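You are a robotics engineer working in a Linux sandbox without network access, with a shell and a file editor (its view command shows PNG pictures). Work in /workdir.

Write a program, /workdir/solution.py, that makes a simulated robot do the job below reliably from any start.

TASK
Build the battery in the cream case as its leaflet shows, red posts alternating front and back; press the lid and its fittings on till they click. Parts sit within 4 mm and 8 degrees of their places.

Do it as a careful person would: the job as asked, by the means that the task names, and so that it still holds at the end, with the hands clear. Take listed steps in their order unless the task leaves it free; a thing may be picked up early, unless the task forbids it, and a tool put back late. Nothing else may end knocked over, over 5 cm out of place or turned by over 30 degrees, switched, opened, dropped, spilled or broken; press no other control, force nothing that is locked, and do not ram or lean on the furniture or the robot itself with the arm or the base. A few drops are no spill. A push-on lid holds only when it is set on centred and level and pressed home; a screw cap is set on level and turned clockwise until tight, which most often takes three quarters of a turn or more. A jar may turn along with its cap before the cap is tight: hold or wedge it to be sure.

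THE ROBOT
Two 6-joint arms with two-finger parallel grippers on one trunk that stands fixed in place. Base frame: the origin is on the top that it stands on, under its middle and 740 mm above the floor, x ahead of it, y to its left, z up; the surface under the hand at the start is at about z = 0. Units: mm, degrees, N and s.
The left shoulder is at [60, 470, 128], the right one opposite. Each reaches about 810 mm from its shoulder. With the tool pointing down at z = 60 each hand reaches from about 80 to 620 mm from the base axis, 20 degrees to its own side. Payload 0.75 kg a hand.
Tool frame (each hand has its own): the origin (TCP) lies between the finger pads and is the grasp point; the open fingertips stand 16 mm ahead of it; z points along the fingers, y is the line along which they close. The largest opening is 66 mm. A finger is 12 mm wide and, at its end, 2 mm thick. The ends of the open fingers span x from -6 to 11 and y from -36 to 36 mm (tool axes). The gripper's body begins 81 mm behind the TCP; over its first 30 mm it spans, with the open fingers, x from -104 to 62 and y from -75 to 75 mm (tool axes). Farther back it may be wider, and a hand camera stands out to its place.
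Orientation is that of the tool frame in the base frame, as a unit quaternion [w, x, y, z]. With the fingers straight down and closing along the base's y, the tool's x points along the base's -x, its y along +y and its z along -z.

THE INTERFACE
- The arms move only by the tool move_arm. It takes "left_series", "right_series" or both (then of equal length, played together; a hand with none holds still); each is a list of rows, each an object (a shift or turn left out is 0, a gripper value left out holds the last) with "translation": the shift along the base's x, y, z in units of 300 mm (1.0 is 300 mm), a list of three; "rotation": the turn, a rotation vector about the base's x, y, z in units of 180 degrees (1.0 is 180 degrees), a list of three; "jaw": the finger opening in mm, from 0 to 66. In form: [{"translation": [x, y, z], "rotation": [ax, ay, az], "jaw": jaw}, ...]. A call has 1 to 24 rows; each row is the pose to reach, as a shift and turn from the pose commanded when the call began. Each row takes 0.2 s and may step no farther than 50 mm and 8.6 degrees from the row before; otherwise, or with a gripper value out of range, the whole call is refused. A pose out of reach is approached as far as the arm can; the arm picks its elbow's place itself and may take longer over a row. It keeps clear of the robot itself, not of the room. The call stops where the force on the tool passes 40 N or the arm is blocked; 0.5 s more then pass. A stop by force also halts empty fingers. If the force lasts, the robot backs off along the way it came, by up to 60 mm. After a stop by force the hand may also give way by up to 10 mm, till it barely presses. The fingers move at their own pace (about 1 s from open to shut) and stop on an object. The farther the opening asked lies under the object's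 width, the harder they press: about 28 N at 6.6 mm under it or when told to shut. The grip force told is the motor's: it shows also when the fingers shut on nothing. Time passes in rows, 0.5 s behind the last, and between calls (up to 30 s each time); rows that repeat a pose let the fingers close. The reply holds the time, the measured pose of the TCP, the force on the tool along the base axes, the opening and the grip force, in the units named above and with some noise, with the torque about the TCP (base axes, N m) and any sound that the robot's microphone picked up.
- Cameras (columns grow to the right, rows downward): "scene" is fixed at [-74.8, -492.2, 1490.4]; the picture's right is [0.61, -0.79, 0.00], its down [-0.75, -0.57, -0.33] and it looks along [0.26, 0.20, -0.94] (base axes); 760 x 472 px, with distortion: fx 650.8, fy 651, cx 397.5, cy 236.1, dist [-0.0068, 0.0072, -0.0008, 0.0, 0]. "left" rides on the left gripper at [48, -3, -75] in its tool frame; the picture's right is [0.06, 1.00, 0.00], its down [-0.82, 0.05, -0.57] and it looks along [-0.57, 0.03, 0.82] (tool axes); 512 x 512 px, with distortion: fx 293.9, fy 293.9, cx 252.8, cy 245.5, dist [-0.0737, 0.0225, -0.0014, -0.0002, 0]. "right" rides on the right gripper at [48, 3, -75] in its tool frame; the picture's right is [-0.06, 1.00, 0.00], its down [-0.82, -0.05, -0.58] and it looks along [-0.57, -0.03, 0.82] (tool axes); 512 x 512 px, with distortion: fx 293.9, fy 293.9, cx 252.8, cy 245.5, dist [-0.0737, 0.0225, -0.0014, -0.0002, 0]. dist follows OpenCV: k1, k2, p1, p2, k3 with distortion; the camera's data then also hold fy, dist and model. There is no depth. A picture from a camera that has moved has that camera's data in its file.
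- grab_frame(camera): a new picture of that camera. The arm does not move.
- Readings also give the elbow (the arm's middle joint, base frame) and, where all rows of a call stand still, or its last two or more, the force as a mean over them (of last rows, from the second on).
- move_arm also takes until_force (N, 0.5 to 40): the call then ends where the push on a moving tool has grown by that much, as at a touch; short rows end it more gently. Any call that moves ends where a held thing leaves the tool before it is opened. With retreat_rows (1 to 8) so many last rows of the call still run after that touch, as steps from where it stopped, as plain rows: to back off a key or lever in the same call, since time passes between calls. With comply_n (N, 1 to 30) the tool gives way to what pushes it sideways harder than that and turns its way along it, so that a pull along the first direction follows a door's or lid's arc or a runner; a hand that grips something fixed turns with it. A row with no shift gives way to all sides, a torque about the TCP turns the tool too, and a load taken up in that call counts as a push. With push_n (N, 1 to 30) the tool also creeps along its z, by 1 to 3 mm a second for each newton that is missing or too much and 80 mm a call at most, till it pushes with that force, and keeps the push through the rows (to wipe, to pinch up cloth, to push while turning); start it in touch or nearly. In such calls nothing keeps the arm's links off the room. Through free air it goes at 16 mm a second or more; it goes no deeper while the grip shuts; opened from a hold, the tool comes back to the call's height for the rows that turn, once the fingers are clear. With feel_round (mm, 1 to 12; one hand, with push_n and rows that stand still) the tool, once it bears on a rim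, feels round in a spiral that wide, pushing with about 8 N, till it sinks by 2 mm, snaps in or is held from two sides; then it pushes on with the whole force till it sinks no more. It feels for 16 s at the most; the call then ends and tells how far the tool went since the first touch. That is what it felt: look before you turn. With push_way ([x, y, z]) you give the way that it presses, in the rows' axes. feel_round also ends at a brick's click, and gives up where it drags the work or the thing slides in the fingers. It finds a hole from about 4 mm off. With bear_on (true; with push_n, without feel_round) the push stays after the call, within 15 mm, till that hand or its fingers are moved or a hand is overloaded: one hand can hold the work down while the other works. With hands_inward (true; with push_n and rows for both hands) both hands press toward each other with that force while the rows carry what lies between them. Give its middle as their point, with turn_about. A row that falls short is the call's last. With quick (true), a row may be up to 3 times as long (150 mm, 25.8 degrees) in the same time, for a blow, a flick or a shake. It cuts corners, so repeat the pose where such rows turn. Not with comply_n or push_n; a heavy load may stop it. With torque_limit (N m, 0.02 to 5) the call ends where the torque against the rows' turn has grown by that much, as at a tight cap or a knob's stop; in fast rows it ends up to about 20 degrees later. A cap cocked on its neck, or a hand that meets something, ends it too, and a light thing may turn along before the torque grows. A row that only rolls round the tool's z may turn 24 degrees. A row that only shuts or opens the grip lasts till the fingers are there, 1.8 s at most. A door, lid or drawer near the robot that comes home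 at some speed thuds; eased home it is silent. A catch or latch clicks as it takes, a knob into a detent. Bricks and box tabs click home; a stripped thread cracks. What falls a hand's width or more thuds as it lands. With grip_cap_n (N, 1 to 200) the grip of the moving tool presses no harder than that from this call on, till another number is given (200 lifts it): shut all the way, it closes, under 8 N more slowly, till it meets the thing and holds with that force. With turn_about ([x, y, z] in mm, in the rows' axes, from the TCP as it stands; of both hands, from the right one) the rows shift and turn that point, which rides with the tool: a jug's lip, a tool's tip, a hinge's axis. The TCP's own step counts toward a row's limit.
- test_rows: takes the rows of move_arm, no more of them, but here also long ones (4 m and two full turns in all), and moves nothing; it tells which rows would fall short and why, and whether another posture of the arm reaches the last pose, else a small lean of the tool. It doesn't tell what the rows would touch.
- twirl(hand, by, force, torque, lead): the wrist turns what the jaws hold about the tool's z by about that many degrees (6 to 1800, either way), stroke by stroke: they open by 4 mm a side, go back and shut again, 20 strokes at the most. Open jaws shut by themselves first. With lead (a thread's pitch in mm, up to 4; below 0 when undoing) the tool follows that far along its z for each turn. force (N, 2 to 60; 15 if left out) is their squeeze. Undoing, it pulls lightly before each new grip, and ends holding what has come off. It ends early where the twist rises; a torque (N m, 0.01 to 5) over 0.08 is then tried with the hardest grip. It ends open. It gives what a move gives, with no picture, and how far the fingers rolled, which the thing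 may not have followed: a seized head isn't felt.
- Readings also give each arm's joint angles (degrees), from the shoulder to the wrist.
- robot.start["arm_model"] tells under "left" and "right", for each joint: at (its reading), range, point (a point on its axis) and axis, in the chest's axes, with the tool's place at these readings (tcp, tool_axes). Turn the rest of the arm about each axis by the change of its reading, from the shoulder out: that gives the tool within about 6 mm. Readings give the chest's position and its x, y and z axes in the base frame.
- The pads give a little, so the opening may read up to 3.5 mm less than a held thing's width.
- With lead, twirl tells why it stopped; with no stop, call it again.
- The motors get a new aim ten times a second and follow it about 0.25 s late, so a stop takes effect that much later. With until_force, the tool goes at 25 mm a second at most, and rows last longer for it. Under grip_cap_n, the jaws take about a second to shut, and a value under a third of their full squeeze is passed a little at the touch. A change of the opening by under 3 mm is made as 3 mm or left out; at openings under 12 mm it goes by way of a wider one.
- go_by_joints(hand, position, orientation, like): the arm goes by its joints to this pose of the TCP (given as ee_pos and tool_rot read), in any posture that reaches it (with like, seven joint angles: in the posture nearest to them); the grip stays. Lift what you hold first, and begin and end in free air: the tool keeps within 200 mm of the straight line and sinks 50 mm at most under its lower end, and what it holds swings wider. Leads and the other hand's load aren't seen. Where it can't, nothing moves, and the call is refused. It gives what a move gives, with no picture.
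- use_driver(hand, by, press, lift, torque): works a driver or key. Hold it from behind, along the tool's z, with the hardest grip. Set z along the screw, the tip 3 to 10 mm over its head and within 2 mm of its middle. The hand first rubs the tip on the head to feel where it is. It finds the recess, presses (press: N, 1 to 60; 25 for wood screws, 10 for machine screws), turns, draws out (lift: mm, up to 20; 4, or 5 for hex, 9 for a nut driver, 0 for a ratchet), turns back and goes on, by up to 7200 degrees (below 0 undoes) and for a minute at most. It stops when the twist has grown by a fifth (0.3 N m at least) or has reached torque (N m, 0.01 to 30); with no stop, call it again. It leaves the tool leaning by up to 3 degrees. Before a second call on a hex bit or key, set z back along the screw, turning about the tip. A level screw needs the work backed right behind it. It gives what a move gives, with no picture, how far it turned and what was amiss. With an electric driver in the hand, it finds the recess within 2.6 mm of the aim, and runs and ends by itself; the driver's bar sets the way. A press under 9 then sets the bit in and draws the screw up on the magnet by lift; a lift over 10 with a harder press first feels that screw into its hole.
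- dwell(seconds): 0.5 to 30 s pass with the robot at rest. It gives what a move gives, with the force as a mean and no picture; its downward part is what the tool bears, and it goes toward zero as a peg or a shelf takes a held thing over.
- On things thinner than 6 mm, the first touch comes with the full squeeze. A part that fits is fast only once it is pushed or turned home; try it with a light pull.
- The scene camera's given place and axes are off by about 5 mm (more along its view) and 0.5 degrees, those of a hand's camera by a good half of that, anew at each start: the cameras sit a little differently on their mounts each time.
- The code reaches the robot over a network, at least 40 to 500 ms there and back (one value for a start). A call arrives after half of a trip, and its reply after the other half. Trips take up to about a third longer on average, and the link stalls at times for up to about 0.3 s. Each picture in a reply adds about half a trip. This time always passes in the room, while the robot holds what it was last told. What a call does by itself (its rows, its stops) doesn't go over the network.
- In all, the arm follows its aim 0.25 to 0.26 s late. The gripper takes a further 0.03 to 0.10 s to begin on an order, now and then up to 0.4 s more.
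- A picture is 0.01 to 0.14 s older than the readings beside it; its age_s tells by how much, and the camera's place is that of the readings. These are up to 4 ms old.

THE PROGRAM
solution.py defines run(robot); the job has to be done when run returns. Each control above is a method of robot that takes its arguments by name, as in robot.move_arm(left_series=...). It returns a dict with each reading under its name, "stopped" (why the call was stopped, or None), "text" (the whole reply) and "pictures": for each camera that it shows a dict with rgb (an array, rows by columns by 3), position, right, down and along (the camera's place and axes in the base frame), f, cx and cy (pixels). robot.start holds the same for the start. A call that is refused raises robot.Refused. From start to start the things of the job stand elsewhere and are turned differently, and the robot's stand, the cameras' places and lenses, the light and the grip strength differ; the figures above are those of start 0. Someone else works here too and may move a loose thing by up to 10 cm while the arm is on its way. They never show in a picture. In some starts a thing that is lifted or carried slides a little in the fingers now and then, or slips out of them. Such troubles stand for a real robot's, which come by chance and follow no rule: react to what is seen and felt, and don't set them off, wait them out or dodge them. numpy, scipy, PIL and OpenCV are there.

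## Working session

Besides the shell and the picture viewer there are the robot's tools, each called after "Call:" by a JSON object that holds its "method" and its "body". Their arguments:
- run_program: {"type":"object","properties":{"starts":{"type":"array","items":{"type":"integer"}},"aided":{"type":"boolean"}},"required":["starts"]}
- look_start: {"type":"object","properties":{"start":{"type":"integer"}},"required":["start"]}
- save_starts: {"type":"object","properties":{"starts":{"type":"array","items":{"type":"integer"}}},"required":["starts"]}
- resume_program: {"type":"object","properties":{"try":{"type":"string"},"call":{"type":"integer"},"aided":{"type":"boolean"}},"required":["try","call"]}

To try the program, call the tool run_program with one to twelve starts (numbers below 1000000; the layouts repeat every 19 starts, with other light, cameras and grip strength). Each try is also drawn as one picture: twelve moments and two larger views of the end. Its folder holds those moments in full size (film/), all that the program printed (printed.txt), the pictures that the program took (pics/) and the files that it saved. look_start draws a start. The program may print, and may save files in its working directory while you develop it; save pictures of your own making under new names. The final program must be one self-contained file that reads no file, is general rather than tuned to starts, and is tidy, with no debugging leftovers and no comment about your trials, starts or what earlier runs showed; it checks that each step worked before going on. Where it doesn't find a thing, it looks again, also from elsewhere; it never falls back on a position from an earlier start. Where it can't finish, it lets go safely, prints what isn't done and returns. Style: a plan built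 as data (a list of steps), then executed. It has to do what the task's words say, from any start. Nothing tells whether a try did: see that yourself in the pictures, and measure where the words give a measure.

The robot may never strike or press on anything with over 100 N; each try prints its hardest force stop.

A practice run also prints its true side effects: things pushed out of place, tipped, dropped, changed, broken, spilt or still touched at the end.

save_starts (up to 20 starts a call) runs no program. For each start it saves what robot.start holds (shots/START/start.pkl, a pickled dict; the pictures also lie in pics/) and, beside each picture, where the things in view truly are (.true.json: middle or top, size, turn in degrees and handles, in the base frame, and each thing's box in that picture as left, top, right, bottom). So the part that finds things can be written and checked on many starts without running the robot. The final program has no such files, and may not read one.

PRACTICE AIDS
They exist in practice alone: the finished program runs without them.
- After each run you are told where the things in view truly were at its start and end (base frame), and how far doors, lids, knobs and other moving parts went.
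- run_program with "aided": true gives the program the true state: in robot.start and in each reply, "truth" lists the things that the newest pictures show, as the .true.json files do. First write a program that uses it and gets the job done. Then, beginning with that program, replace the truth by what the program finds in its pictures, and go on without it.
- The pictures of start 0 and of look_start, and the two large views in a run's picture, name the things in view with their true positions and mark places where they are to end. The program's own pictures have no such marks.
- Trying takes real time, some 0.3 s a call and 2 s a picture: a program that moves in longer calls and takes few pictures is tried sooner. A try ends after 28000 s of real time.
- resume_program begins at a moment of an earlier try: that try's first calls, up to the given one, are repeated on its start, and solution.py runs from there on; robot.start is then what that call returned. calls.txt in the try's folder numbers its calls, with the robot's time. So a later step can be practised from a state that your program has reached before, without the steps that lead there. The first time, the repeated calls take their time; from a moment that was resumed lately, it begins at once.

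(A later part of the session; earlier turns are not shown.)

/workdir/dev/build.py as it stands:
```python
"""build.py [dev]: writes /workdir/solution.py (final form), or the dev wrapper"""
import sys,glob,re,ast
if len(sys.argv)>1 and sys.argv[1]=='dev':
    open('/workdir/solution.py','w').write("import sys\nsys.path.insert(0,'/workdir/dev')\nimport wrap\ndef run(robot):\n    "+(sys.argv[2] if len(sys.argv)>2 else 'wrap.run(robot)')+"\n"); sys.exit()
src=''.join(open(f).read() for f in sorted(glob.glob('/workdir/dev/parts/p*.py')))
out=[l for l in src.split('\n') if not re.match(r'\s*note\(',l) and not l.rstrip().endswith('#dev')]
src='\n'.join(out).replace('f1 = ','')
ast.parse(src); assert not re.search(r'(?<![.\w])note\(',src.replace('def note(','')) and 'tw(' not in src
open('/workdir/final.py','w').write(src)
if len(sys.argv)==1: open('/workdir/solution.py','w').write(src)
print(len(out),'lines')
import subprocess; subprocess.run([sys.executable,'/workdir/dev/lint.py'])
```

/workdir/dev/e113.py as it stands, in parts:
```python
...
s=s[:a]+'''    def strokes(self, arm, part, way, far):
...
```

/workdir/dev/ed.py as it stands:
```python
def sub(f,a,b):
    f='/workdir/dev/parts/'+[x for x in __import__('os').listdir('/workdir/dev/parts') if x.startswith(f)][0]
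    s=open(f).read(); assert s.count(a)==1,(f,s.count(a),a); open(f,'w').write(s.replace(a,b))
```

Call:
{"method": "run_program", "body": {"starts": [142,160,161,162,163,164,165,166,167,168]}}

```text
start 142: the program ran to its end; ended at 1338 s after 935 calls; force stops 0; side effects: none; picture: runs/054_start142/film.png
truly, at the start (base frame, mm): empty battery case middle [273.0, -110.0, 46.0], turned -90.0 degrees; plate pack middle [106.0, 186.0, 52.0], turned -139.0 degrees; plate pack middle [181.0, 112.0, 56.0], turned 102.0 degrees; plate pack middle [232.0, 242.0, 52.0], turned -80.0 degrees; plate pack middle [396.0, 249.0, 56.0], turned -179.0 degrees; plate pack middle [453.0, 170.0, 52.0], turned -174.0 degrees; plate pack middle [175.0, -56.0, 52.0], turned -47.0 degrees; cell link middle [371.0, -309.0, 5.0], turned -118.0 degrees; cell link middle [259.0, -420.0, 5.0], turned -89.0 degrees; cell link middle [449.0, -393.0, 5.0], turned 8.0 degrees; cell link middle [175.0, -405.0, 5.0], turned 32.0 degrees; cell link middle [231.0, -516.0, 5.0], turned 41.0 degrees; terminal pillar middle [449.0, -327.0, 20.0], turned 87.0 degrees; terminal pillar middle [200.0, -351.0, 20.0], turned 155.0 degrees; blue battery lid middle [411.0, -115.0, 20.0], turned 85.0 degrees; yellow vent strip middle [283.0, -267.0, 10.0], turned -136.0 degrees
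truly, at the end (base frame, mm): empty battery case middle [274.0, -108.0, 46.0], turned -90.0 degrees; plate pack middle [273.0, -94.0, 57.0], turned -90.0 degrees; plate pack middle [274.0, -66.0, 57.0], turned 91.0 degrees; plate pack middle [275.0, -177.0, 57.0], turned 90.0 degrees; plate pack middle [275.0, -121.0, 57.0], turned 90.0 degrees; blue battery lid middle [274.0, -108.0, 108.0], turned -90.0 degrees; yellow vent strip middle [283.0, -150.0, 129.0], turned 90.0 degrees; yellow vent strip middle [283.0, -66.0, 129.0], turned -90.0 degrees; green charge eye middle [248.0, -122.0, 127.0], turned 55.0 degrees; red post cap middle [252.0, -38.0, 127.0], turned -12.0 degrees; black post cap middle [252.0, -178.0, 127.0], turned 16.0 degrees; refilled battery middle [298.0, 480.0, 58.0], turned -90.0 degrees; red terminal boot middle [343.0, 350.0, 15.0], turned -90.0 degrees; brass thumb nut middle [284.0, 350.0, 6.0], turned -90.0 degrees; black terminal boot middle [343.0, 294.0, 15.0], turned -90.0 degrees; terminal spacer middle [230.0, 350.0, 5.0], turned -90.0 degrees
The battery is built.

start 160: the program ran to its end; ended at 1128 s after 948 calls; force stops 0; side effects: none; picture: runs/054_start160/film.png
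truly, at the start (base frame, mm): empty battery case middle [276.0, -132.0, 46.0], turned -92.0 degrees; plate pack middle [136.0, 219.0, 52.0], turned -20.0 degrees; plate pack middle [494.0, 175.0, 52.0], turned -24.0 degrees; plate pack middle [101.0, -78.0, 52.0], turned 19.0 degrees; plate pack middle [371.0, 184.0, 60.0], turned -90.0 degrees; plate pack middle [481.0, 80.0, 52.0], turned 170.0 degrees; plate pack middle [371.0, 60.0, 60.0], turned -90.0 degrees; cell link middle [381.0, -231.0, 5.0], turned 177.0 degrees; cell link middle [371.0, -402.0, 5.0], turned 113.0 degrees; cell link middle [489.0, -362.0, 5.0], turned -26.0 degrees; cell link middle [289.0, -481.0, 5.0], turned -88.0 degrees; cell link middle [189.0, -57.0, 5.0], turned -41.0 degrees; terminal pillar middle [110.0, -160.0, 20.0], turned -180.0 degrees; terminal pillar middle [242.0, 3.0, 20.0], turned -21.0 degrees; blue battery lid middle [456.0, -85.0, 20.0], turned -92.0 degrees; yellow vent strip middle [22.0, -269.0, 10.0], turned -159.0 degrees
truly, at the end (base frame, mm): empty battery case middle [276.0, -133.0, 46.0], turned -91.0 degrees; plate pack middle [277.0, -91.0, 57.0], turned 89.0 degrees; plate pack middle [274.0, -203.0, 57.0], turned 88.0 degrees; plate pack middle [277.0, -63.0, 57.0], turned -92.0 degrees; plate pack middle [275.0, -147.0, 57.0], turned 89.0 degrees; plate pack middle [275.0, -175.0, 57.0], turned -91.0 degrees; plate pack middle [276.0, -118.0, 57.0], turned -91.0 degrees; cell link middle [253.0, -160.0, 98.0], turned 88.0 degrees; cell link middle [297.0, -189.0, 98.0], turned -92.0 degrees; terminal pillar middle [255.0, -62.0, 113.0], turned -32.0 degrees; terminal pillar middle [252.0, -202.0, 113.0], turned 39.0 degrees; blue battery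 lid middle [276.0, -133.0, 108.0], turned -92.0 degrees; yellow vent strip middle [286.0, -92.0, 129.0], turned 88.0 degrees; yellow vent strip middle [284.0, -176.0, 129.0], turned 88.0 degrees; green charge eye middle [249.0, -147.0, 127.0], turned 18.0 degrees; red post cap middle [256.0, -63.0, 127.0], turned 45.0 degrees
The battery is built.

start 161: the program ran to its end; ended at 1390 s after 1093 calls; force stops 0; side effects: none; picture: runs/054_start161/film.png
truly, at the start (base frame, mm): empty battery case middle [273.0, -110.0, 46.0], turned -90.0 degrees; plate pack middle [106.0, 186.0, 52.0], turned -139.0 degrees; plate pack middle [181.0, 112.0, 56.0], turned 102.0 degrees; plate pack middle [232.0, 242.0, 52.0], turned -80.0 degrees; plate pack middle [396.0, 249.0, 56.0], turned -179.0 degrees; plate pack middle [453.0, 170.0, 52.0], turned -174.0 degrees; plate pack middle [175.0, -56.0, 52.0], turned -47.0 degrees; cell link middle [371.0, -309.0, 5.0], turned -118.0 degrees; cell link middle [259.0, -420.0, 5.0], turned -89.0 degrees; cell link middle [449.0, -393.0, 5.0], turned 8.0 degrees; cell link middle [175.0, -405.0, 5.0], turned 32.0 degrees; cell link middle [231.0, -516.0, 5.0], turned 41.0 degrees; terminal pillar middle [449.0, -327.0, 20.0], turned 87.0 degrees; terminal pillar middle [200.0, -351.0, 20.0], turned 155.0 degrees; blue battery lid middle [411.0, -115.0, 20.0], turned 85.0 degrees; yellow vent strip middle [283.0, -267.0, 10.0], turned -136.0 degrees
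truly, at the end (base frame, mm): empty battery case middle [274.0, -109.0, 46.0], turned -90.0 degrees; plate pack middle [273.0, -95.0, 57.0], turned -90.0 degrees; plate pack middle [274.0, -66.0, 57.0], turned 90.0 degrees; plate pack middle [274.0, -123.0, 57.0], turned 90.0 degrees; plate pack middle [273.0, -178.0, 57.0], turned 90.0 degrees; plate pack middle [274.0, -39.0, 57.0], turned -90.0 degrees; cell link middle [251.0, -136.0, 98.0], turned 90.0 degrees; cell link middle [297.0, -52.0, 98.0], turned -90.0 degrees; terminal pillar middle [252.0, -178.0, 113.0], turned -52.0 degrees; blue battery lid middle [274.0, -109.0, 108.0], turned -90.0 degrees; yellow vent strip middle [283.0, -151.0, 129.0], turned 90.0 degrees; yellow vent strip middle [283.0, -67.0, 129.0], turned -90.0 degrees; green charge eye middle [248.0, -123.0, 127.0], turned 55.0 degrees; red post cap middle [252.0, -39.0, 127.0], turned -13.0 degrees; black post cap middle [252.0, -179.0, 127.0], turned 19.0 degrees; refilled battery middle [298.0, 480.0, 58.0], turned -90.0 degrees
The battery is built.

start 162: the program ran to its end; ended at 1077 s after 842 calls; force stops 0; side effects: none; picture: runs/054_start162/film.png
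truly, at the start (base frame, mm): empty battery case middle [273.0, -110.0, 46.0], turned -90.0 degrees; plate pack middle [164.0, 249.0, 52.0], turned -96.0 degrees; plate pack middle [113.0, 180.0, 52.0], turned -159.0 degrees; plate pack middle [118.0, -257.0, 52.0], turned 111.0 degrees; plate pack middle [423.0, 256.0, 52.0], turned 107.0 degrees; plate pack middle [168.0, -53.0, 52.0], turned -93.0 degrees; plate pack middle [520.0, 169.0, 52.0], turned -108.0 degrees; cell link middle [213.0, -239.0, 5.0], turned -17.0 degrees; cell link middle [336.0, -402.0, 5.0], turned -152.0 degrees; cell link middle [475.0, -392.0, 5.0], turned 168.0 degrees; cell link middle [251.0, -301.0, 5.0], turned -158.0 degrees; cell link middle [351.0, -136.0, 5.0], turned -151.0 degrees; terminal pillar middle [403.0, -384.0, 20.0], turned 82.0 degrees; terminal pillar middle [155.0, -195.0, 20.0], turned -65.0 degrees; blue battery lid middle [439.0, -96.0, 20.0], turned -92.0 degrees; yellow vent strip middle [431.0, -290.0, 10.0], turned 87.0 degrees
truly, at the end (base frame, mm): empty battery case middle [274.0, -109.0, 46.0], turned -89.0 degrees; plate pack middle [273.0, -66.0, 57.0], turned 91.0 degrees; plate pack middle [272.0, -38.0, 57.0], turned -89.0 degrees; plate pack middle [275.0, -178.0, 57.0], turned 91.0 degrees; plate pack middle [274.0, -94.0, 57.0], turned -89.0 degrees; plate pack middle [275.0, -122.0, 57.0], turned 91.0 degrees; blue battery lid middle [274.0, -109.0, 108.0], turned -89.0 degrees; yellow vent strip middle [283.0, -151.0, 129.0], turned -89.0 degrees; yellow vent strip middle [282.0, -67.0, 129.0], turned 91.0 degrees; green charge eye middle [248.0, -123.0, 127.0], turned 92.0 degrees; red post cap middle [251.0, -39.0, 127.0],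 turned -21.0 degrees; black post cap middle [253.0, -179.0, 127.0], turned 143.0 degrees; refilled battery middle [298.0, 480.0, 58.0], turned -90.0 degrees; red terminal boot middle [343.0, 350.0, 15.0], turned -90.0 degrees; brass thumb nut middle [284.0, 350.0, 6.0], turned -90.0 degrees; terminal spacer middle [230.0, 350.0, 5.0], turned -90.0 degrees
The battery is built.

start 163: the program ran to its end; ended at 1138 s after 945 calls; force stops 0; side effects: none; picture: runs/054_start163/film.png
truly, at the start (base frame, mm): empty battery case middle [295.0, -135.0, 46.0], turned 112.0 degrees; plate pack middle [192.0, -53.0, 52.0], turned 4.0 degrees; plate pack middle [214.0, 287.0, 19.0], turned 81.0 degrees; plate pack middle [91.0, 47.0, 56.0], turned 108.0 degrees; plate pack middle [457.0, 24.0, 52.0], turned 107.0 degrees; plate pack middle [229.0, 128.0, 60.0], turned 91.0 degrees; plate pack middle [436.0, 141.0, 52.0], turned 41.0 degrees; cell link middle [416.0, -429.0, 5.0], turned -104.0 degrees; cell link middle [361.0, -363.0, 5.0], turned 179.0 degrees; cell link middle [284.0, -413.0, 5.0], turned 127.0 degrees; cell link middle [230.0, -406.0, 5.0], turned -91.0 degrees; cell link middle [532.0, -311.0, 5.0], turned 18.0 degrees; terminal pillar middle [346.0, -313.0, 20.0], turned -180.0 degrees; terminal pillar middle [141.0, -273.0, 20.0], turned -116.0 degrees; blue battery lid middle [440.0, -106.0, 20.0], turned -89.0 degrees; yellow vent strip middle [231.0, -321.0, 10.0], turned -42.0 degrees
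truly, at the end (base frame, mm): empty battery case middle [298.0, -133.0, 46.0], turned 113.0 degrees; plate pack middle [271.0, -67.0, 57.0], turned -67.0 degrees; plate pack middle [292.0, -119.0, 57.0], turned -67.0 degrees; blue battery lid middle [298.0, -133.0, 108.0], turned 113.0 degrees; yellow vent strip middle [306.0, -175.0, 129.0], turned -67.0 degrees; yellow vent strip middle [273.0, -97.0, 129.0], turned -67.0 degrees; green charge eye middle [317.0, -110.0, 127.0], turned 42.0 degrees; red post cap middle [345.0, -189.0, 127.0], turned 0.0 degrees; black post cap middle [291.0, -60.0, 127.0], turned 87.0 degrees; refilled battery middle [298.0, 480.0, 58.0], turned -90.0 degrees; red terminal boot middle [343.0, 350.0, 15.0], turned -90.0 degrees; brass thumb nut middle [284.0, 350.0, 6.0], turned -90.0 degrees; black terminal boot middle [343.0, 294.0, 15.0], turned -90.0 degrees; terminal spacer middle [230.0, 350.0, 5.0], turned -90.0 degrees; brass thumb nut middle [284.0, 294.0, 6.0], turned -90.0 degrees; white vent filter middle [403.0, 322.0, 9.0], turned -90.0 degrees
The battery is built.

start 164: the program ran to its end; ended at 1392 s after 1036 calls; force stops 0; side effects: none; picture: runs/054_start164/film.png
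truly, at the start (base frame, mm): empty battery case middle [263.0, -86.0, 46.0], turned -87.0 degrees; plate pack middle [130.0, 113.0, 52.0], turned -44.0 degrees; plate pack middle [265.0, 122.0, 60.0], turned -90.0 degrees; plate pack middle [146.0, 230.0, 52.0], turned -101.0 degrees; plate pack middle [482.0, 209.0, 52.0], turned -17.0 degrees; plate pack middle [472.0, 97.0, 52.0], turned 159.0 degrees; plate pack middle [139.0, -34.0, 52.0], turned -8.0 degrees; cell link middle [111.0, -217.0, 5.0], turned -113.0 degrees; cell link middle [243.0, -244.0, 5.0], turned -122.0 degrees; cell link middle [388.0, -340.0, 5.0], turned -61.0 degrees; cell link middle [349.0, -220.0, 5.0], turned -174.0 degrees; cell link middle [251.0, -382.0, 5.0], turned -113.0 degrees; terminal pillar middle [162.0, -241.0, 20.0], turned -125.0 degrees; terminal pillar middle [469.0, -376.0, 20.0], turned 151.0 degrees; blue battery lid middle [444.0, -205.0, 20.0], turned 83.0 degrees; yellow vent strip middle [117.0, -329.0, 10.0], turned 11.0 degrees
truly, at the end (base frame, mm): empty battery case middle [264.0, -87.0, 46.0], turned -86.0 degrees; plate pack middle [262.0, -73.0, 57.0], turned -86.0 degrees; plate pack middle [268.0, -129.0, 57.0], turned -86.0 degrees; plate pack middle [261.0, -46.0, 57.0], turned 94.0 degrees; plate pack middle [266.0, -101.0, 57.0], turned 94.0 degrees; plate pack middle [268.0, -157.0, 57.0], turned 94.0 degrees; plate pack middle [259.0, -17.0, 57.0], turned -86.0 degrees; blue battery lid middle [264.0, -87.0, 108.0], turned -86.0 degrees; yellow vent strip middle [276.0, -129.0, 129.0], turned -86.0 degrees; yellow vent strip middle [270.0, -45.0, 129.0], turned -86.0 degrees; green charge eye middle [239.0, -103.0, 127.0], turned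 47.0 degrees; red post cap middle [237.0, -19.0, 127.0], turned -158.0 degrees; black post cap middle [247.0, -159.0, 127.0], turned -101.0 degrees; refilled battery middle [298.0, 480.0, 58.0], turned -90.0 degrees; red terminal boot middle [343.0, 350.0, 15.0], turned -90.0 degrees; brass thumb nut middle [284.0, 350.0, 6.0], turned -90.0 degrees
The battery is built.

start 165: the program ran to its end; ended at 1381 s after 819 calls; force stops 0; side effects: none; picture: runs/054_start165/film.png
truly, at the start (base frame, mm): empty battery case middle [285.0, -188.0, 46.0], turned -101.0 degrees; plate pack middle [124.0, -203.0, 52.0], turned -13.0 degrees; plate pack middle [134.0, -97.0, 52.0], turned -127.0 degrees; plate pack middle [468.0, -64.0, 52.0], turned 59.0 degrees; plate pack middle [434.0, 160.0, 52.0], turned 140.0 degrees; plate pack middle [139.0, 61.0, 52.0], turned -23.0 degrees; plate pack middle [371.0, -40.0, 60.0], turned -90.0 degrees; cell link middle [191.0, -226.0, 5.0], turned 91.0 degrees; cell link middle [549.0, -480.0, 5.0], turned 140.0 degrees; cell link middle [280.0, -406.0, 5.0], turned 104.0 degrees; cell link middle [42.0, -348.0, 5.0], turned 160.0 degrees; cell link middle [376.0, -375.0, 5.0], turned 132.0 degrees; terminal pillar middle [288.0, -545.0, 20.0], turned 107.0 degrees; terminal pillar middle [426.0, -520.0, 20.0], turned 122.0 degrees; blue battery lid middle [426.0, -236.0, 20.0], turned -102.0 degrees; yellow vent strip middle [186.0, -358.0, 10.0], turned -179.0 degrees
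truly, at the end (base frame, mm): empty battery case middle [286.0, -187.0, 46.0], turned -101.0 degrees; plate pack middle [272.0, -256.0, 57.0], turned 79.0 degrees; blue battery lid middle [286.0, -187.0, 108.0], turned -101.0 degrees; yellow vent strip middle [303.0, -148.0, 129.0], turned -101.0 degrees; yellow vent strip middle [287.0, -230.0, 129.0], turned 79.0 degrees; green charge eye middle [258.0, -196.0, 127.0], turned -28.0 degrees; red post cap middle [278.0, -114.0, 127.0], turned -65.0 degrees; black post cap middle [251.0, -252.0, 127.0], turned -77.0 degrees; refilled battery middle [298.0, 380.0, 58.0], turned -90.0 degrees; red terminal boot middle [343.0, 250.0, 15.0], turned -90.0 degrees; brass thumb nut middle [284.0, 250.0, 6.0], turned -90.0 degrees; long valve cover middle [398.0, 530.0, 7.0], turned -90.0 degrees; terminal spacer middle [230.0, 250.0, 5.0], turned -90.0 degrees; leaflet middle [582.0, 380.0, 133.0], turned -90.0 degrees; black terminal boot middle [343.0, 194.0, 15.0], turned -90.0 degrees; white vent filter middle [403.0, 222.0, 9.0], turned -90.0 degrees
The battery is built.

start 166: the program ran to its end; ended at 1286 s after 898 calls; force stops 0; side effects: none; picture: runs/054_start166/film.png
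truly, at the start (base frame, mm): empty battery case middle [257.0, -99.0, 46.0], turned -93.0 degrees; plate pack middle [282.0, 201.0, 60.0], turned -88.0 degrees; plate pack middle [172.0, 82.0, 52.0], turned 95.0 degrees; plate pack middle [101.0, -72.0, 52.0], turned 121.0 degrees; plate pack middle [159.0, 272.0, 52.0], turned 175.0 degrees; plate pack middle [124.0, 172.0, 52.0], turned 166.0 degrees; plate pack middle [434.0, 11.0, 52.0], turned -86.0 degrees; cell link middle [363.0, -438.0, 5.0], turned -72.0 degrees; cell link middle [439.0, -251.0, 5.0], turned -56.0 degrees; cell link middle [248.0, -454.0, 5.0], turned -48.0 degrees; cell link middle [455.0, -393.0, 5.0], turned -134.0 degrees; cell link middle [370.0, -286.0, 5.0], turned -88.0 degrees; terminal pillar middle [352.0, -104.0, 20.0], turned -125.0 degrees; terminal pillar middle [221.0, -393.0, 20.0], turned -169.0 degrees; blue battery lid middle [433.0, -110.0, 20.0], turned -90.0 degrees; yellow vent strip middle [106.0, -174.0, 10.0], turned 163.0 degrees
truly, at the end (base frame, mm): empty battery case middle [198.0, -49.0, 46.0], turned -93.0 degrees; plate pack middle [194.0, -120.0, 57.0], turned 87.0 degrees; plate pack middle [202.0, 21.0, 57.0], turned -93.0 degrees; plate pack middle [197.0, -63.0, 57.0], turned 87.0 degrees; plate pack middle [199.0, -7.0, 57.0], turned 87.0 degrees; plate pack middle [196.0, -92.0, 57.0], turned -93.0 degrees; terminal pillar middle [172.0, -119.0, 113.0], turned 21.0 degrees; blue battery lid middle [198.0, -49.0, 108.0], turned -93.0 degrees; yellow vent strip middle [204.0, -92.0, 129.0], turned -93.0 degrees; yellow vent strip middle [209.0, -8.0, 129.0], turned -94.0 degrees; green charge eye middle [171.0, -62.0, 127.0], turned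 10.0 degrees; red post cap middle [180.0, 22.0, 127.0], turned 99.0 degrees; black post cap middle [172.0, -118.0, 127.0], turned -93.0 degrees; refilled battery middle [298.0, 480.0, 58.0], turned -90.0 degrees; red terminal boot middle [343.0, 350.0, 15.0], turned -90.0 degrees; brass thumb nut middle [284.0, 350.0, 6.0], turned -90.0 degrees
The battery is built.

start 167: the program ran to its end; ended at 1022 s after 904 calls; force stops 0; side effects: none; picture: runs/054_start167/film.png
truly, at the start (base frame, mm): empty battery case middle [289.0, -246.0, 46.0], turned -90.0 degrees; plate pack middle [265.0, 84.0, 60.0], turned -90.0 degrees; plate pack middle [477.0, -39.0, 52.0], turned -21.0 degrees; plate pack middle [557.0, 89.0, 52.0], turned 112.0 degrees; plate pack middle [129.0, -51.0, 52.0], turned -140.0 degrees; plate pack middle [371.0, 22.0, 60.0], turned -90.0 degrees; plate pack middle [304.0, 192.0, 29.0], turned -130.0 degrees; cell link middle [383.0, -472.0, 5.0], turned -91.0 degrees; cell link middle [195.0, -298.0, 5.0], turned 20.0 degrees; cell link middle [218.0, -416.0, 5.0], turned 75.0 degrees; cell link middle [164.0, -191.0, 5.0], turned 154.0 degrees; cell link middle [153.0, -602.0, 5.0], turned -150.0 degrees; terminal pillar middle [320.0, -101.0, 20.0], turned 21.0 degrees; terminal pillar middle [63.0, -313.0, 20.0], turned -134.0 degrees; blue battery lid middle [465.0, -263.0, 20.0], turned -89.0 degrees; yellow vent strip middle [471.0, -602.0, 10.0], turned 61.0 degrees
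truly, at the end (base frame, mm): empty battery case middle [289.0, -246.0, 46.0], turned -91.0 degrees; plate pack middle [288.0, -288.0, 57.0], turned -90.0 degrees; plate pack middle [289.0, -204.0, 57.0], turned 89.0 degrees; plate pack middle [287.0, -316.0, 57.0], turned 89.0 degrees; plate pack middle [289.0, -175.0, 57.0], turned -91.0 degrees; plate pack middle [289.0, -232.0, 57.0], turned -91.0 degrees; plate pack middle [288.0, -260.0, 57.0], turned 89.0 degrees; cell link middle [312.0, -190.0, 98.0], turned 90.0 degrees; cell link middle [311.0, -246.0, 98.0], turned -91.0 degrees; terminal pillar middle [267.0, -174.0, 113.0], turned -105.0 degrees; blue battery lid middle [289.0, -246.0, 108.0], turned -91.0 degrees; yellow vent strip middle [298.0, -204.0, 129.0], turned 89.0 degrees; yellow vent strip middle [297.0, -288.0, 129.0], turned -91.0 degrees; green charge eye middle [263.0, -260.0, 127.0], turned -50.0 degrees; red post cap middle [268.0, -176.0, 127.0], turned 133.0 degrees; black post cap middle [266.0, -316.0, 127.0], turned -125.0 degrees
The battery is built.

start 168: the program ran to its end; ended at 1447 s after 944 calls; force stops 0; side effects: none; picture: runs/054_start168/film.png
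truly, at the start (base frame, mm): empty battery case middle [267.0, -149.0, 46.0], turned -88.0 degrees; plate pack middle [202.0, 203.0, 56.0], turned 25.0 degrees; plate pack middle [133.0, 62.0, 56.0], turned 108.0 degrees; plate pack middle [121.0, -183.0, 52.0], turned 126.0 degrees; plate pack middle [46.0, 174.0, 52.0], turned 37.0 degrees; plate pack middle [45.0, -97.0, 52.0], turned -72.0 degrees; plate pack middle [518.0, 114.0, 52.0], turned 106.0 degrees; cell link middle [237.0, -480.0, 5.0], turned -13.0 degrees; cell link middle [538.0, -456.0, 5.0], turned 30.0 degrees; cell link middle [188.0, -346.0, 5.0], turned 15.0 degrees; cell link middle [85.0, -22.0, 5.0], turned -90.0 degrees; cell link middle [272.0, -303.0, 5.0], turned -82.0 degrees; terminal pillar middle [243.0, -542.0, 20.0], turned 115.0 degrees; terminal pillar middle [292.0, -416.0, 20.0], turned -115.0 degrees; blue battery lid middle [395.0, -218.0, 20.0], turned -104.0 degrees; yellow vent strip middle [369.0, -358.0, 10.0], turned -11.0 degrees
truly, at the end (base frame, mm): empty battery case middle [268.0, -148.0, 46.0], turned -88.0 degrees; plate pack middle [265.0, -78.0, 57.0], turned -88.0 degrees; plate pack middle [267.0, -106.0, 57.0], turned 92.0 degrees; plate pack middle [268.0, -134.0, 57.0], turned -88.0 degrees; cell link middle [291.0, -147.0, 98.0], turned 92.0 degrees; cell link middle [246.0, -121.0, 98.0], turned -88.0 degrees; cell link middle [247.0, -177.0, 98.0], turned 93.0 degrees; blue battery lid middle [268.0, -148.0, 108.0], turned -88.0 degrees; yellow vent strip middle [279.0, -190.0, 129.0], turned -88.0 degrees; yellow vent strip middle [276.0, -106.0, 129.0], turned -88.0 degrees; green charge eye middle [243.0, -163.0, 127.0], turned -28.0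 degrees; red post cap middle [244.0, -79.0, 127.0], turned -19.0 degrees; black post cap middle [249.0, -219.0, 127.0], turned -111.0 degrees; refilled battery middle [248.0, 430.0, 58.0], turned -90.0 degrees; red terminal boot middle [293.0, 300.0, 15.0], turned -90.0 degrees; brass thumb nut middle [234.0, 300.0, 6.0], turned -90.0 degrees
The battery is built.
```

View /workdir/runs/054_start166/film.png

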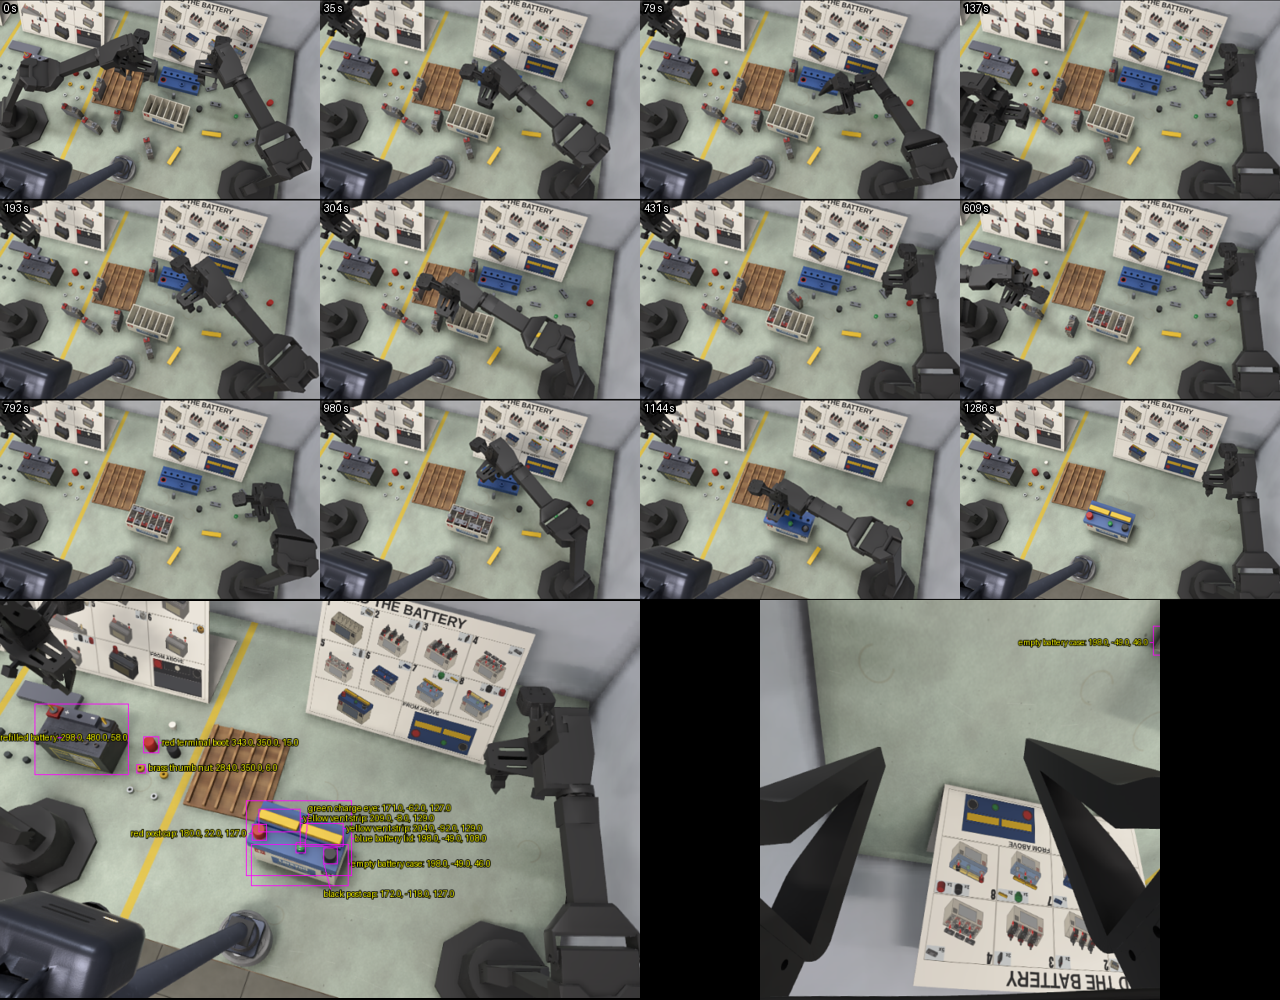

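```bash
cd /workdir; cp solution.py dev/solution_054.py; ls runs/054_start166 runs/054_start166/film; ls runs/054_start166/pics | wc -l; ls runs/054_start166/pics | grep png | head -90 | tr '\n' ' '; df -h . | tail -1; cat dev/parts/p9*
```

```text
runs/054_start166:
calls.txt
film
film.png
pics
printed.txt
solution.py

runs/054_start166/film:
00_0s.png
01_35s.png
02_79s.png
03_137s.png
04_193s.png
05_304s.png
06_431s.png
07_609s.png
08_792s.png
09_980s.png
10_1144s.png
11_1286s.png
636
000_left.png 000_right.png 000_scene.png 005_right.png 007_right.png 010_right.png 012_right.png 015_right.png 017_right.png 020_right.png 023_right.png 027_right.png 030_right.png 032_right.png 035_right.png 037_right.png 040_right.png 042_right.png 045_right.png 047_right.png 051_right.png 054_right.png 056_right.png 058_right.png 061_right.png 063_right.png 066_right.png 072_left.png 074_left.png 076_left.png 079_left.png 081_left.png 087_left.png 092_left.png 094_left.png 097_left.png 099_left.png 103_left.png 105_left.png 107_left.png 110_left.png 112_left.png 114_left.png 116_left.png 118_left.png 121_left.png 123_left.png 125_left.png 127_left.png 129_left.png 131_left.png 134_left.png 136_left.png 139_right.png 142_right.png 144_right.png 146_right.png 148_right.png 151_right.png 153_right.png 155_right.png 157_right.png 159_right.png 161_right.png 164_right.png 166_right.png 168_right.png 170_right.png 172_right.png 176_right.png 178_right.png 184_right.png 187_right.png 190_right.png 193_right.png 197_right.png 200_right.png 202_right.png 209_right.png 212_right.png 214_right.png 216_right.png 218_right.png 221_right.png 223_right.png 225_right.png 228_right.png 232_right.png 236_right.png 243_right.png /dev/vda        252G   40G   43G  49% /


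# ---------------------------------------------------------------- the job

HOVER = 5.5


class Step:
    """One part to fit: its seat on the case or lid, how far it slides in, its play there, and how far above that
    it is lined up. One that clicks rests a little above its seat before, and has spots on its top to press."""

    def __init__(self, name, kind, on, seat, depth, play, rests=0., press_at=(), hover=HOVER):
        self.name, self.kind, self.on, self.seat = name, kind, on, seat
        self.depth, self.play, self.rests, self.press_at, self.hover = depth, play, rests, press_at, hover


PLAN = (
    [Step('pack in cell %d' % (i + 1), 'pack', 'case', place(CELL_X[i], 0, 5, 180 * (i % 2)), 87, 1.1) for i in (0, 2, 4, 1, 3, 5)]
    + [Step('link from cell %d to %d' % (i + 1, i + 2), 'link', 'case', place(CELL_X[i] + 14, POST_Y * (-1) ** i, 93), 16, 1.6)
       for i in (0, 2, 4, 1, 3)]
    + [Step('pillar on cell %d' % (i + 1), 'pillar', 'case', place(CELL_X[i], -POST_Y, 93), 16, 1.6) for i in (0, 5)]
    + [Step('lid', 'lid', 'case', place(0, 0, 88), 4, 1.1, 1.3, [(x, 5, 39) for x in (0, -56, 56)], hover=32),
       Step('charge eye', 'eye', 'lid', place(14, -26, 29), 8, 1., 5.7, [(0, 0, 20)])]
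    + [Step('vent strip at the %s end' % end, 'strip', 'lid', place(x, 9, 31), 8, 1., 1.5, [(x, 0, 20) for x in (0, -26, 26)])
       for end, x in (('+', -42), ('-', 42))]
    + [Step(kind, kind, 'lid', place(x, -POST_Y, 27), 20, 1.2, 3, [(0, 0, 23)]) for kind, x in (('red cap', -70), ('black cap', 70))]
)


class NoPlan(Trouble):
    """There is no way to go on with things as they are known."""


class Fitter(Scout):
    """Carries out the steps of the plan."""

    def __init__(self, bench):
        super().__init__(bench)
        self.clicked = []

    def see_base(self, base, view):
        """Finds the case or the lid anew in a picture that shows only a part of it. True where it was found.
        One that has moved far counts as not found, since it might be taken one cell off."""
        others = self.bench.neighbours(base.T, [view], base)
        fit = refine([view], base.shape, base.T, spread((1.2, 1.2, .5), (.15, .15, .4)), others)
        if fit.count > 25 and fit.score < .62:
            wider = locate([view], base.shape, base.T, spread((5, 5, .5), (.15, .15, 2.5)), others, good=.65)
            fit = wider if wider.score > fit.score + .05 else fit
        note('  base %.2f %d' % (fit.score, fit.count), tw(inv(base.T) @ fit.T))
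        moved, turned = apart(base.T, fit.T)
        if fit.count > 25 and fit.score > .45 and moved + 1.5 * turned < 5:
            self.bench.put(self.bench.case, fit.T @ inv(base.seat) if base.on else fit.T)
            return fit.count > (30 if fit.score > .7 else 60)
        return False

    def fetch(self, step):
        """Takes a part for this step into the right hand, if need be after moving it or its neighbour to a better spot."""
        for _ in range(6):
            self.bench.ground()
            parts = sorted((part for part in self.bench.loose(step.kind) if not part.lost),
                           key=lambda part: len(part.tried) + np.linalg.norm(part.middle - SHOULDER['right']) / 500)
            parts = [part for part in parts if part.middle[2] > 75] or parts
            if not parts:
                raise NoPlan('no %s is to be found' % step.kind)
            for part in parts:
                plan = self.plan_for_seat(part, step)
                if plan:
                    note('  direct', tw(part.T), round(plan.cost, 1), round(tilt_of(plan.hold)))
                    return self.pick(part, plan)
            remedy = self.plan_remedy(parts, step)
            if remedy is None:
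                break
            remedy()
        for part in parts:
            self.bench.lose(part)
        raise NoPlan('no %s can be gripped where it lies' % step.kind)

    def bring(self, arm, step, again):
        """Carries the held part over its seat. Where it hides all of what it goes on, or did not go in before,
        looks at both from beside the case."""
        base, part = self.bench.base(step), self.held
        seatings = self.seatings(arm, part, self.in_hand, arm.width, step)
        if not seatings:
            raise Trouble('the %s cannot be seated as it is held' % part.kind)
        seat = part.seat = seatings[0][1]

        def above(aside=0):
            T = shifted(base.T @ place(y=aside) @ seat @ inv(self.in_hand), z=step.depth + 25)
            return self.raised(arm, T, self.travel_height(part.kind, self.in_hand))
        beside = [aside for aside in (115, -115) if np.isfinite(self.stance(arm, above(aside), arm.width, self.bench.obstacles(part)))]
        for aside in beside + [0] if again or step.kind == 'lid' else [0] + beside:
            self.travel(arm, above(aside))
            view = arm.look(2)
            self.see_held(arm, view, *(1.5, 2, 0) * bool(aside and again))
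            if self.see_base(base, view):
                if aside:
                    self.travel(arm, above())
                return seat
        self.bench.lose(self.bench.case)
        raise Trouble('the case is not where it was')

    def height(self, arm, step, seat):
        """How far the held part is above its seat."""
        return (inv(self.bench.base(step).T @ seat) @ arm.tool @ self.in_hand)[2, 3]

    def line_up(self, arm, step, seat, gap):
        """Brings the held part to that gap above the mouth of its seat, by what the camera shows of both."""
        base, kind = self.bench.base(step), KINDS[step.kind]
        for attempt in range(8):
            view = arm.look(2)
            f1 = self.see_held(arm, view)
            self.see_base(base, view)
            mouth = base.T @ shifted(seat, z=step.depth)
            note('  see %.2f' % f1.score, tw(inv(mouth) @ self.held.T))
            if arm.reply['right_wrist_force'][2] > 25:
                raise Trouble('something is in the way of the %s' % step.kind)
            if arm.correct(mouth @ inv(self.in_hand), self.in_hand[:3, 3], gap, step.play * (.55 + .06 * attempt),
                           5 if kind.round else .8 * abs(kind.points[:, :2]).max(), gap == step.hover):
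                return

    def enter(self, arm, step, seat):
        """Lines the held part up above its seat and lets it in. False where it lands on a rim."""
        if not arm.line(shifted(self.bench.base(step).T @ seat @ inv(self.in_hand), z=step.depth + step.hover + 1.5), 15):
            raise Trouble('something is in the way of the %s' % step.kind)
        for gap in sorted({step.hover, HOVER}, reverse=True):
            self.line_up(arm, step, seat, gap)
        for mm in (6.5 + min(self.height(arm, step, seat) - step.depth, 9), 4):
            arm.sink(self.in_hand[:3, 3], mm)
            self.check_held()
            note('  sunk %.1f' % (step.depth - self.height(arm, step, seat)), arm.reply['right_wrist_force'])
            if step.depth - self.height(arm, step, seat) > min(3.5, step.depth / 6):
                return True
        return False

    def lower(self, arm, step, seat):
        """Lets the part down into its seat. True where it got there, or as near as it does before it clicks."""
        base = self.bench.base(step)
        for slack in (2.2, 5.5):
            arm.line(shifted(base.T @ seat @ inv(self.in_hand), z=-2), 12, free=False)
            f1 = self.see_held(arm, arm.look(2), 1.5, 1.5)
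            note('  lowered %.2f' % f1.score, tw(inv(base.T @ seat) @ self.held.T), arm.reply['right_wrist_force'], arm.reply['stopped'])
            if self.height(arm, step, seat) < step.rests + slack:
                return True
        return False

    def insert(self, arm, step):
        """Brings the held part into its seat and presses it if it is to click; where it sticks, tries a little aside."""
        clicks = arm.clicks
        for attempt, aside in enumerate(((0, 0), (0, 0), (1, 0), (-1, 0), (0, 1), (0, -1))):
            seat = self.bring(arm, step, attempt > 0)
            if self.enter(arm, step, shifted(seat, *np.multiply(aside, step.play))) and self.lower(arm, step, seat):
                if step.press_at and arm.clicks <= clicks:
                    arm.press(self.in_hand[:3, 3])
                if not step.press_at or self.height(arm, step, seat) < step.rests + 1.2:
                    return
            if step.press_at and arm.clicks > clicks:
                return
            self.rise(arm, step.depth + step.hover + 15)
        raise Trouble('the %s does not go in' % step.kind)

    def press_with_fingertips(self, arm, part, step):
        """Presses a fitting home from above with the shut fingers."""
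        obstacles, clicks = self.bench.obstacles(part), arm.clicks
        for spot in step.press_at:
            point = apply(part.T, spot)
            tools = [pose(R, point - R @ TIPS) for R in (pointing(yaw_of(part.T) + yaw, lean) for yaw in range(0, 360, 90) for lean in (0, 12, -12))]
            costs = [self.stance(arm, T, 0, obstacles) + (tilt_of(T) - 180) ** 2 / 400 + .1 * abs(arm.model.joints(T)[5] - arm.q[5]) for T in tools]
            if arm.clicks <= clicks and np.isfinite(min(costs)):
                T = tools[np.argmin(costs)]
                self.travel(arm, self.raised(arm, T, self.travel_height()), 0)
                arm.line(shifted(T, z=step.rests + 6), 15)
                arm.settle(shifted(T, z=step.rests + 6), TIPS)
                arm.line(shifted(T, z=step.rests - 1), 6, free=False)
                arm.press(TIPS)
                self.rise(arm)

    def inspect(self, arm, part, widely=False, again=False):
        """Looks, from here and if need be from elsewhere, where the case has got to, and how the part sits on it.
        A pack is judged by its red post, from three sides."""
        bench, kind, views, reds, found = self.bench, KINDS[part.kind], [], [], False
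        tools = [self.viewpoint(arm, apply(part.T, 2 * kind.middle), 215, pointing(yaw, lean)) for yaw in range(-180, 180, 30) for lean in (-15, 0, 15)]
        tools = sorted((T for T in tools if T is not None), key=lambda T: abs(arm.model.joints(T) - arm.q).max())
        for view in self.looks(arm, tools[:1] + tools[5::6][:2]):
            views.append(view)
            found |= self.see_base(bench.lid if bench.lid.on else bench.case, view)
            doubt = spread((1.2, 1.2, 1.5), (.7, .7, .01 if kind.round else 1.5))
            fit = locate(views, part.shape, part.T, doubt * (1 + 3 * widely), bench.neighbours(part.T, views, part), searches=2 * widely)
            reds.append(red_share(view, self.mats[arm.hand], part.T))
            note('  inspect %.2f %d %.2f' % (fit.score, fit.count, reds[-1]), tw(inv(part.T) @ fit.T))
            if part.kind == 'pack':
                fit.score = np.median(reds)
            elif found and fit.score > .42:
                break
        if not views:
            raise Trouble('the %s cannot be looked at' % part.kind)
        if found or again:
            return fit
        bench.lose(bench.case)
        self.find_lost(())
        return self.inspect(arm, part, widely, True)

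    def may_have_dropped_in(self, part, step):
        """Whether a part left the fingers over its seat; a small one, close over it."""
        if part.seat is None:
            return False
        x, y, z = (part.T - self.bench.base(step).T @ part.seat)[:3, 3]
        return np.hypot(x, y) < 25 and (z < step.depth + 12 or not KINDS[part.kind].small)

    def fit(self, step):
        """Fits one part, and checks it by eye and, if it is to click, by ear."""
        bench, arm, base = self.bench, self.bench.right, self.bench.base(step)
        self.fetch(step)
        part, clicks, doubt = self.held, arm.clicks, None
        part.seat = None
        try:
            self.insert(arm, step)
            self.release(arm, min(arm.width + 9, 62))
        except Slipped as error:
            if not self.may_have_dropped_in(part, step):
                raise
            doubt = error
            self.rise(arm)
        part.on = base
        bench.put(base, base.T)
        try:
            seen = self.inspect(arm, part).score > ({'pack': .26, 'link': .6}.get(part.kind, .36) if doubt else .26)
            if step.press_at and arm.clicks <= clicks and (seen or not doubt):
                self.press_with_fingertips(arm, part, step)
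                fit = self.inspect(arm, part, arm.clicks <= clicks)
                seen, part.T = fit.score > .4, fit.T if arm.clicks <= clicks else part.T
        except self.faults:
            seen = not doubt
        if not (arm.clicks > clicks if step.press_at else seen):
            part.on, part.lost = None, not seen
            raise doubt or Trouble('the %s does not sit home' % step.kind)
        self.clicked += [(part, step)] * bool(step.press_at)

    def secure(self):
        """Where a catch was heard to let go again, presses each fitting once more. True where all are home."""
        arm = self.bench.right
        for part, step in self.clicked:
            if arm.clicks + self.bench.left.clicks < len(self.clicked):
                self.press_with_fingertips(arm, part, step)
        return arm.clicks + self.bench.left.clicks >= len(self.clicked)

    def recover(self, step, afresh):
        """Frees the hands, presses home what has come loose and finds what has gone astray; afresh, it looks
        over the whole bench."""
        if self.held:
            self.put_back()
        for arm in (self.bench.right, self.bench.left):
            self.rise(arm)
        self.secure()
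        if afresh:
            self.look_round()
        self.find_lost([step.kind])

    def carry_out(self, step):
        troubles = []
        while len(troubles) < 12 and sum(isinstance(trouble, NoPlan) for trouble in troubles) < 3:
            try:
                if troubles:
                    self.recover(step, isinstance(troubles[-1], NoPlan))
                return self.fit(step)
            except self.faults as error:
                troubles.append(error)
                note('TROUBLE', step.name, error)
        raise Trouble(troubles[-1])

    def clear_hands(self):
        for action in [self.put_back] * bool(self.held) + [lambda: self.park(self.bench.right), lambda: self.park(self.bench.left)]:
            try:
                action()
            except self.faults as error:
                print('While clearing the hands:', error)


def run(robot):
    fitter, steps = Fitter(Bench(robot, [step.kind for step in PLAN])), list(PLAN)
    try:
        fitter.prepare()
        fitter.find_lost()
        while steps:
            fitter.carry_out(steps[0])
            steps.pop(0)
        print('The battery is built.' if fitter.secure() else 'Not done: a fitting has come loose again.')
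    except fitter.faults as error:
        print('Stopped: %s. Not done: %s.' % (error, ', '.join(step.name for step in steps) or 'pressing a loose fitting home'))
    fitter.clear_hands()
```

```bash
cd /workdir/dev; python3 - <<'E'
from ed import sub
sub('p9',"""                troubles.append(error)
""","""                troubles.append(error)
                print('Setback with the %s: %s.' % (step.name, error))
""")
E
rm -rf ../runs/042*/pics ../runs/053*/pics ../runs/043*/rgb*.bin ../runs/044*/rgb*.bin; python3 build.py dev; cat wrap.py | head -60; df -h . | tail -1
```

```text
"""dev wrapper: records, checkpoints"""
import lab,pickle,time,traceback,os,numpy as np
from lab import Rec,note,tw
def instrument():
    S={}
    import signal
    def boom(*a): raise Exception('cpu guard')
    try: signal.signal(signal.SIGPROF,boom); signal.setitimer(signal.ITIMER_PROF,1200)
    except Exception as e: note('no timer',e)
    look=lab.Arm.look; vf=open('views.pkl','wb')
    def look2(self,margin=4):
        v=look(self,margin); F=S.get('F')
        parts=[(p.kind,p.T,p.lost,p.on is not None,p is F.held) for p in F.bench.parts] if F else []
        if F and F.held: parts=[(k,F.plan.arm.tool@F.in_hand if h else T,l,o,h) for k,T,l,o,h in parts]
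        pickle.dump((Rec.now.n,self.hand,v.T,self.model.eye,self.width,margin,parts),vf); vf.flush(); return v
    lab.Arm.look=look2
    init=lab.Fitter.__init__
    def init2(self,b): init(self,b); S['F']=self
    lab.Fitter.__init__=init2
    co=lab.Fitter.carry_out
    def co2(self,step,*a,**k):
        i=lab.PLAN.index(step); S['F']=self
        pickle.dump((Rec.now.n,self),open('ck%02d.pkl'%i,'wb'))
        note('STEP',i,step.name,'cpu %.0f'%time.process_time()); return co(self,step,*a,**k)
    lab.Fitter.carry_out=co2
    return S
def run(robot):
    rb=Rec(robot); S=instrument()
    try: lab.run(rb)
    except Exception: note(traceback.format_exc()); print(traceback.format_exc()[-600:])
    note('END cpu %.0f'%time.process_time())
    if 'F' in S: pickle.dump((rb.n,S['F']),open('ckend.pkl','wb'))
    robot.grab_frame(camera='scene')
def resume(robot,run,i,last=99):
    rb=Rec(robot); S=instrument(); n,F=pickle.load(open('/workdir/runs/%s/ck%02d.pkl'%(run,i),'rb')); rb.n=n; S['F']=F
    F.bench.left.robot=F.bench.right.robot=rb
    F.bench.__dict__.setdefault("strays",[])
    try:
        for step in lab.PLAN[i:last+1]: F.carry_out(step)
    except Exception: note(traceback.format_exc()); print(traceback.format_exc()[-600:])
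    note('END cpu %.0f'%time.process_time()); pickle.dump((rb.n,F),open('ckend.pkl','wb')); robot.grab_frame(camera='scene')
def drops(robot,kinds=('link','pillar','eye','strip','red cap','black cap','lid')):
    """lets go of each kind once, on purpose, to practise the recovery"""
    todo=list(kinds); rng=np.random.default_rng(int(abs(robot.start['right_ee_pos'][0])*10))
    rise=lab.Hands.rise; pick=lab.Hands.pick; S={'on':False}
    def pick2(self,part,plan):
        S['on']=part.kind in todo and lab.tilt_of(part.T)<10 and len(part.tried)==0
        try: return pick(self,part,plan)
        finally: S['on']=False
    def rise2(self,arm,straight=35):
        if S['on'] and self.held:
            S['on']=False; todo.remove(self.held.kind); h=rng.uniform(45,130); note('DROP',self.held.kind,round(h))
            up=lab.shifted(arm.tool,z=35); arm.follow(arm.straight(arm.tool,up,15)+arm.straight(up,self.raised(arm,up,up[2,3]+h-35)))
            w=arm.width; arm.follow(arm.straight(arm.tool,self.raised(arm,lab.shifted(arm.tool,*rng.uniform(-25,25,2)),arm.tool[2,3]+70),20),66); arm.jaws(0); self.check_held()
        return rise(self,arm,straight)
    co=lab.Fitter.carry_out
    def co2(self,step):
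        try: return co(self,step)
        except lab.Trouble as e:
            note('TROUBLE GAVE UP',step.name,e)
/dev/vda        252G   27G   55G  33% /
```

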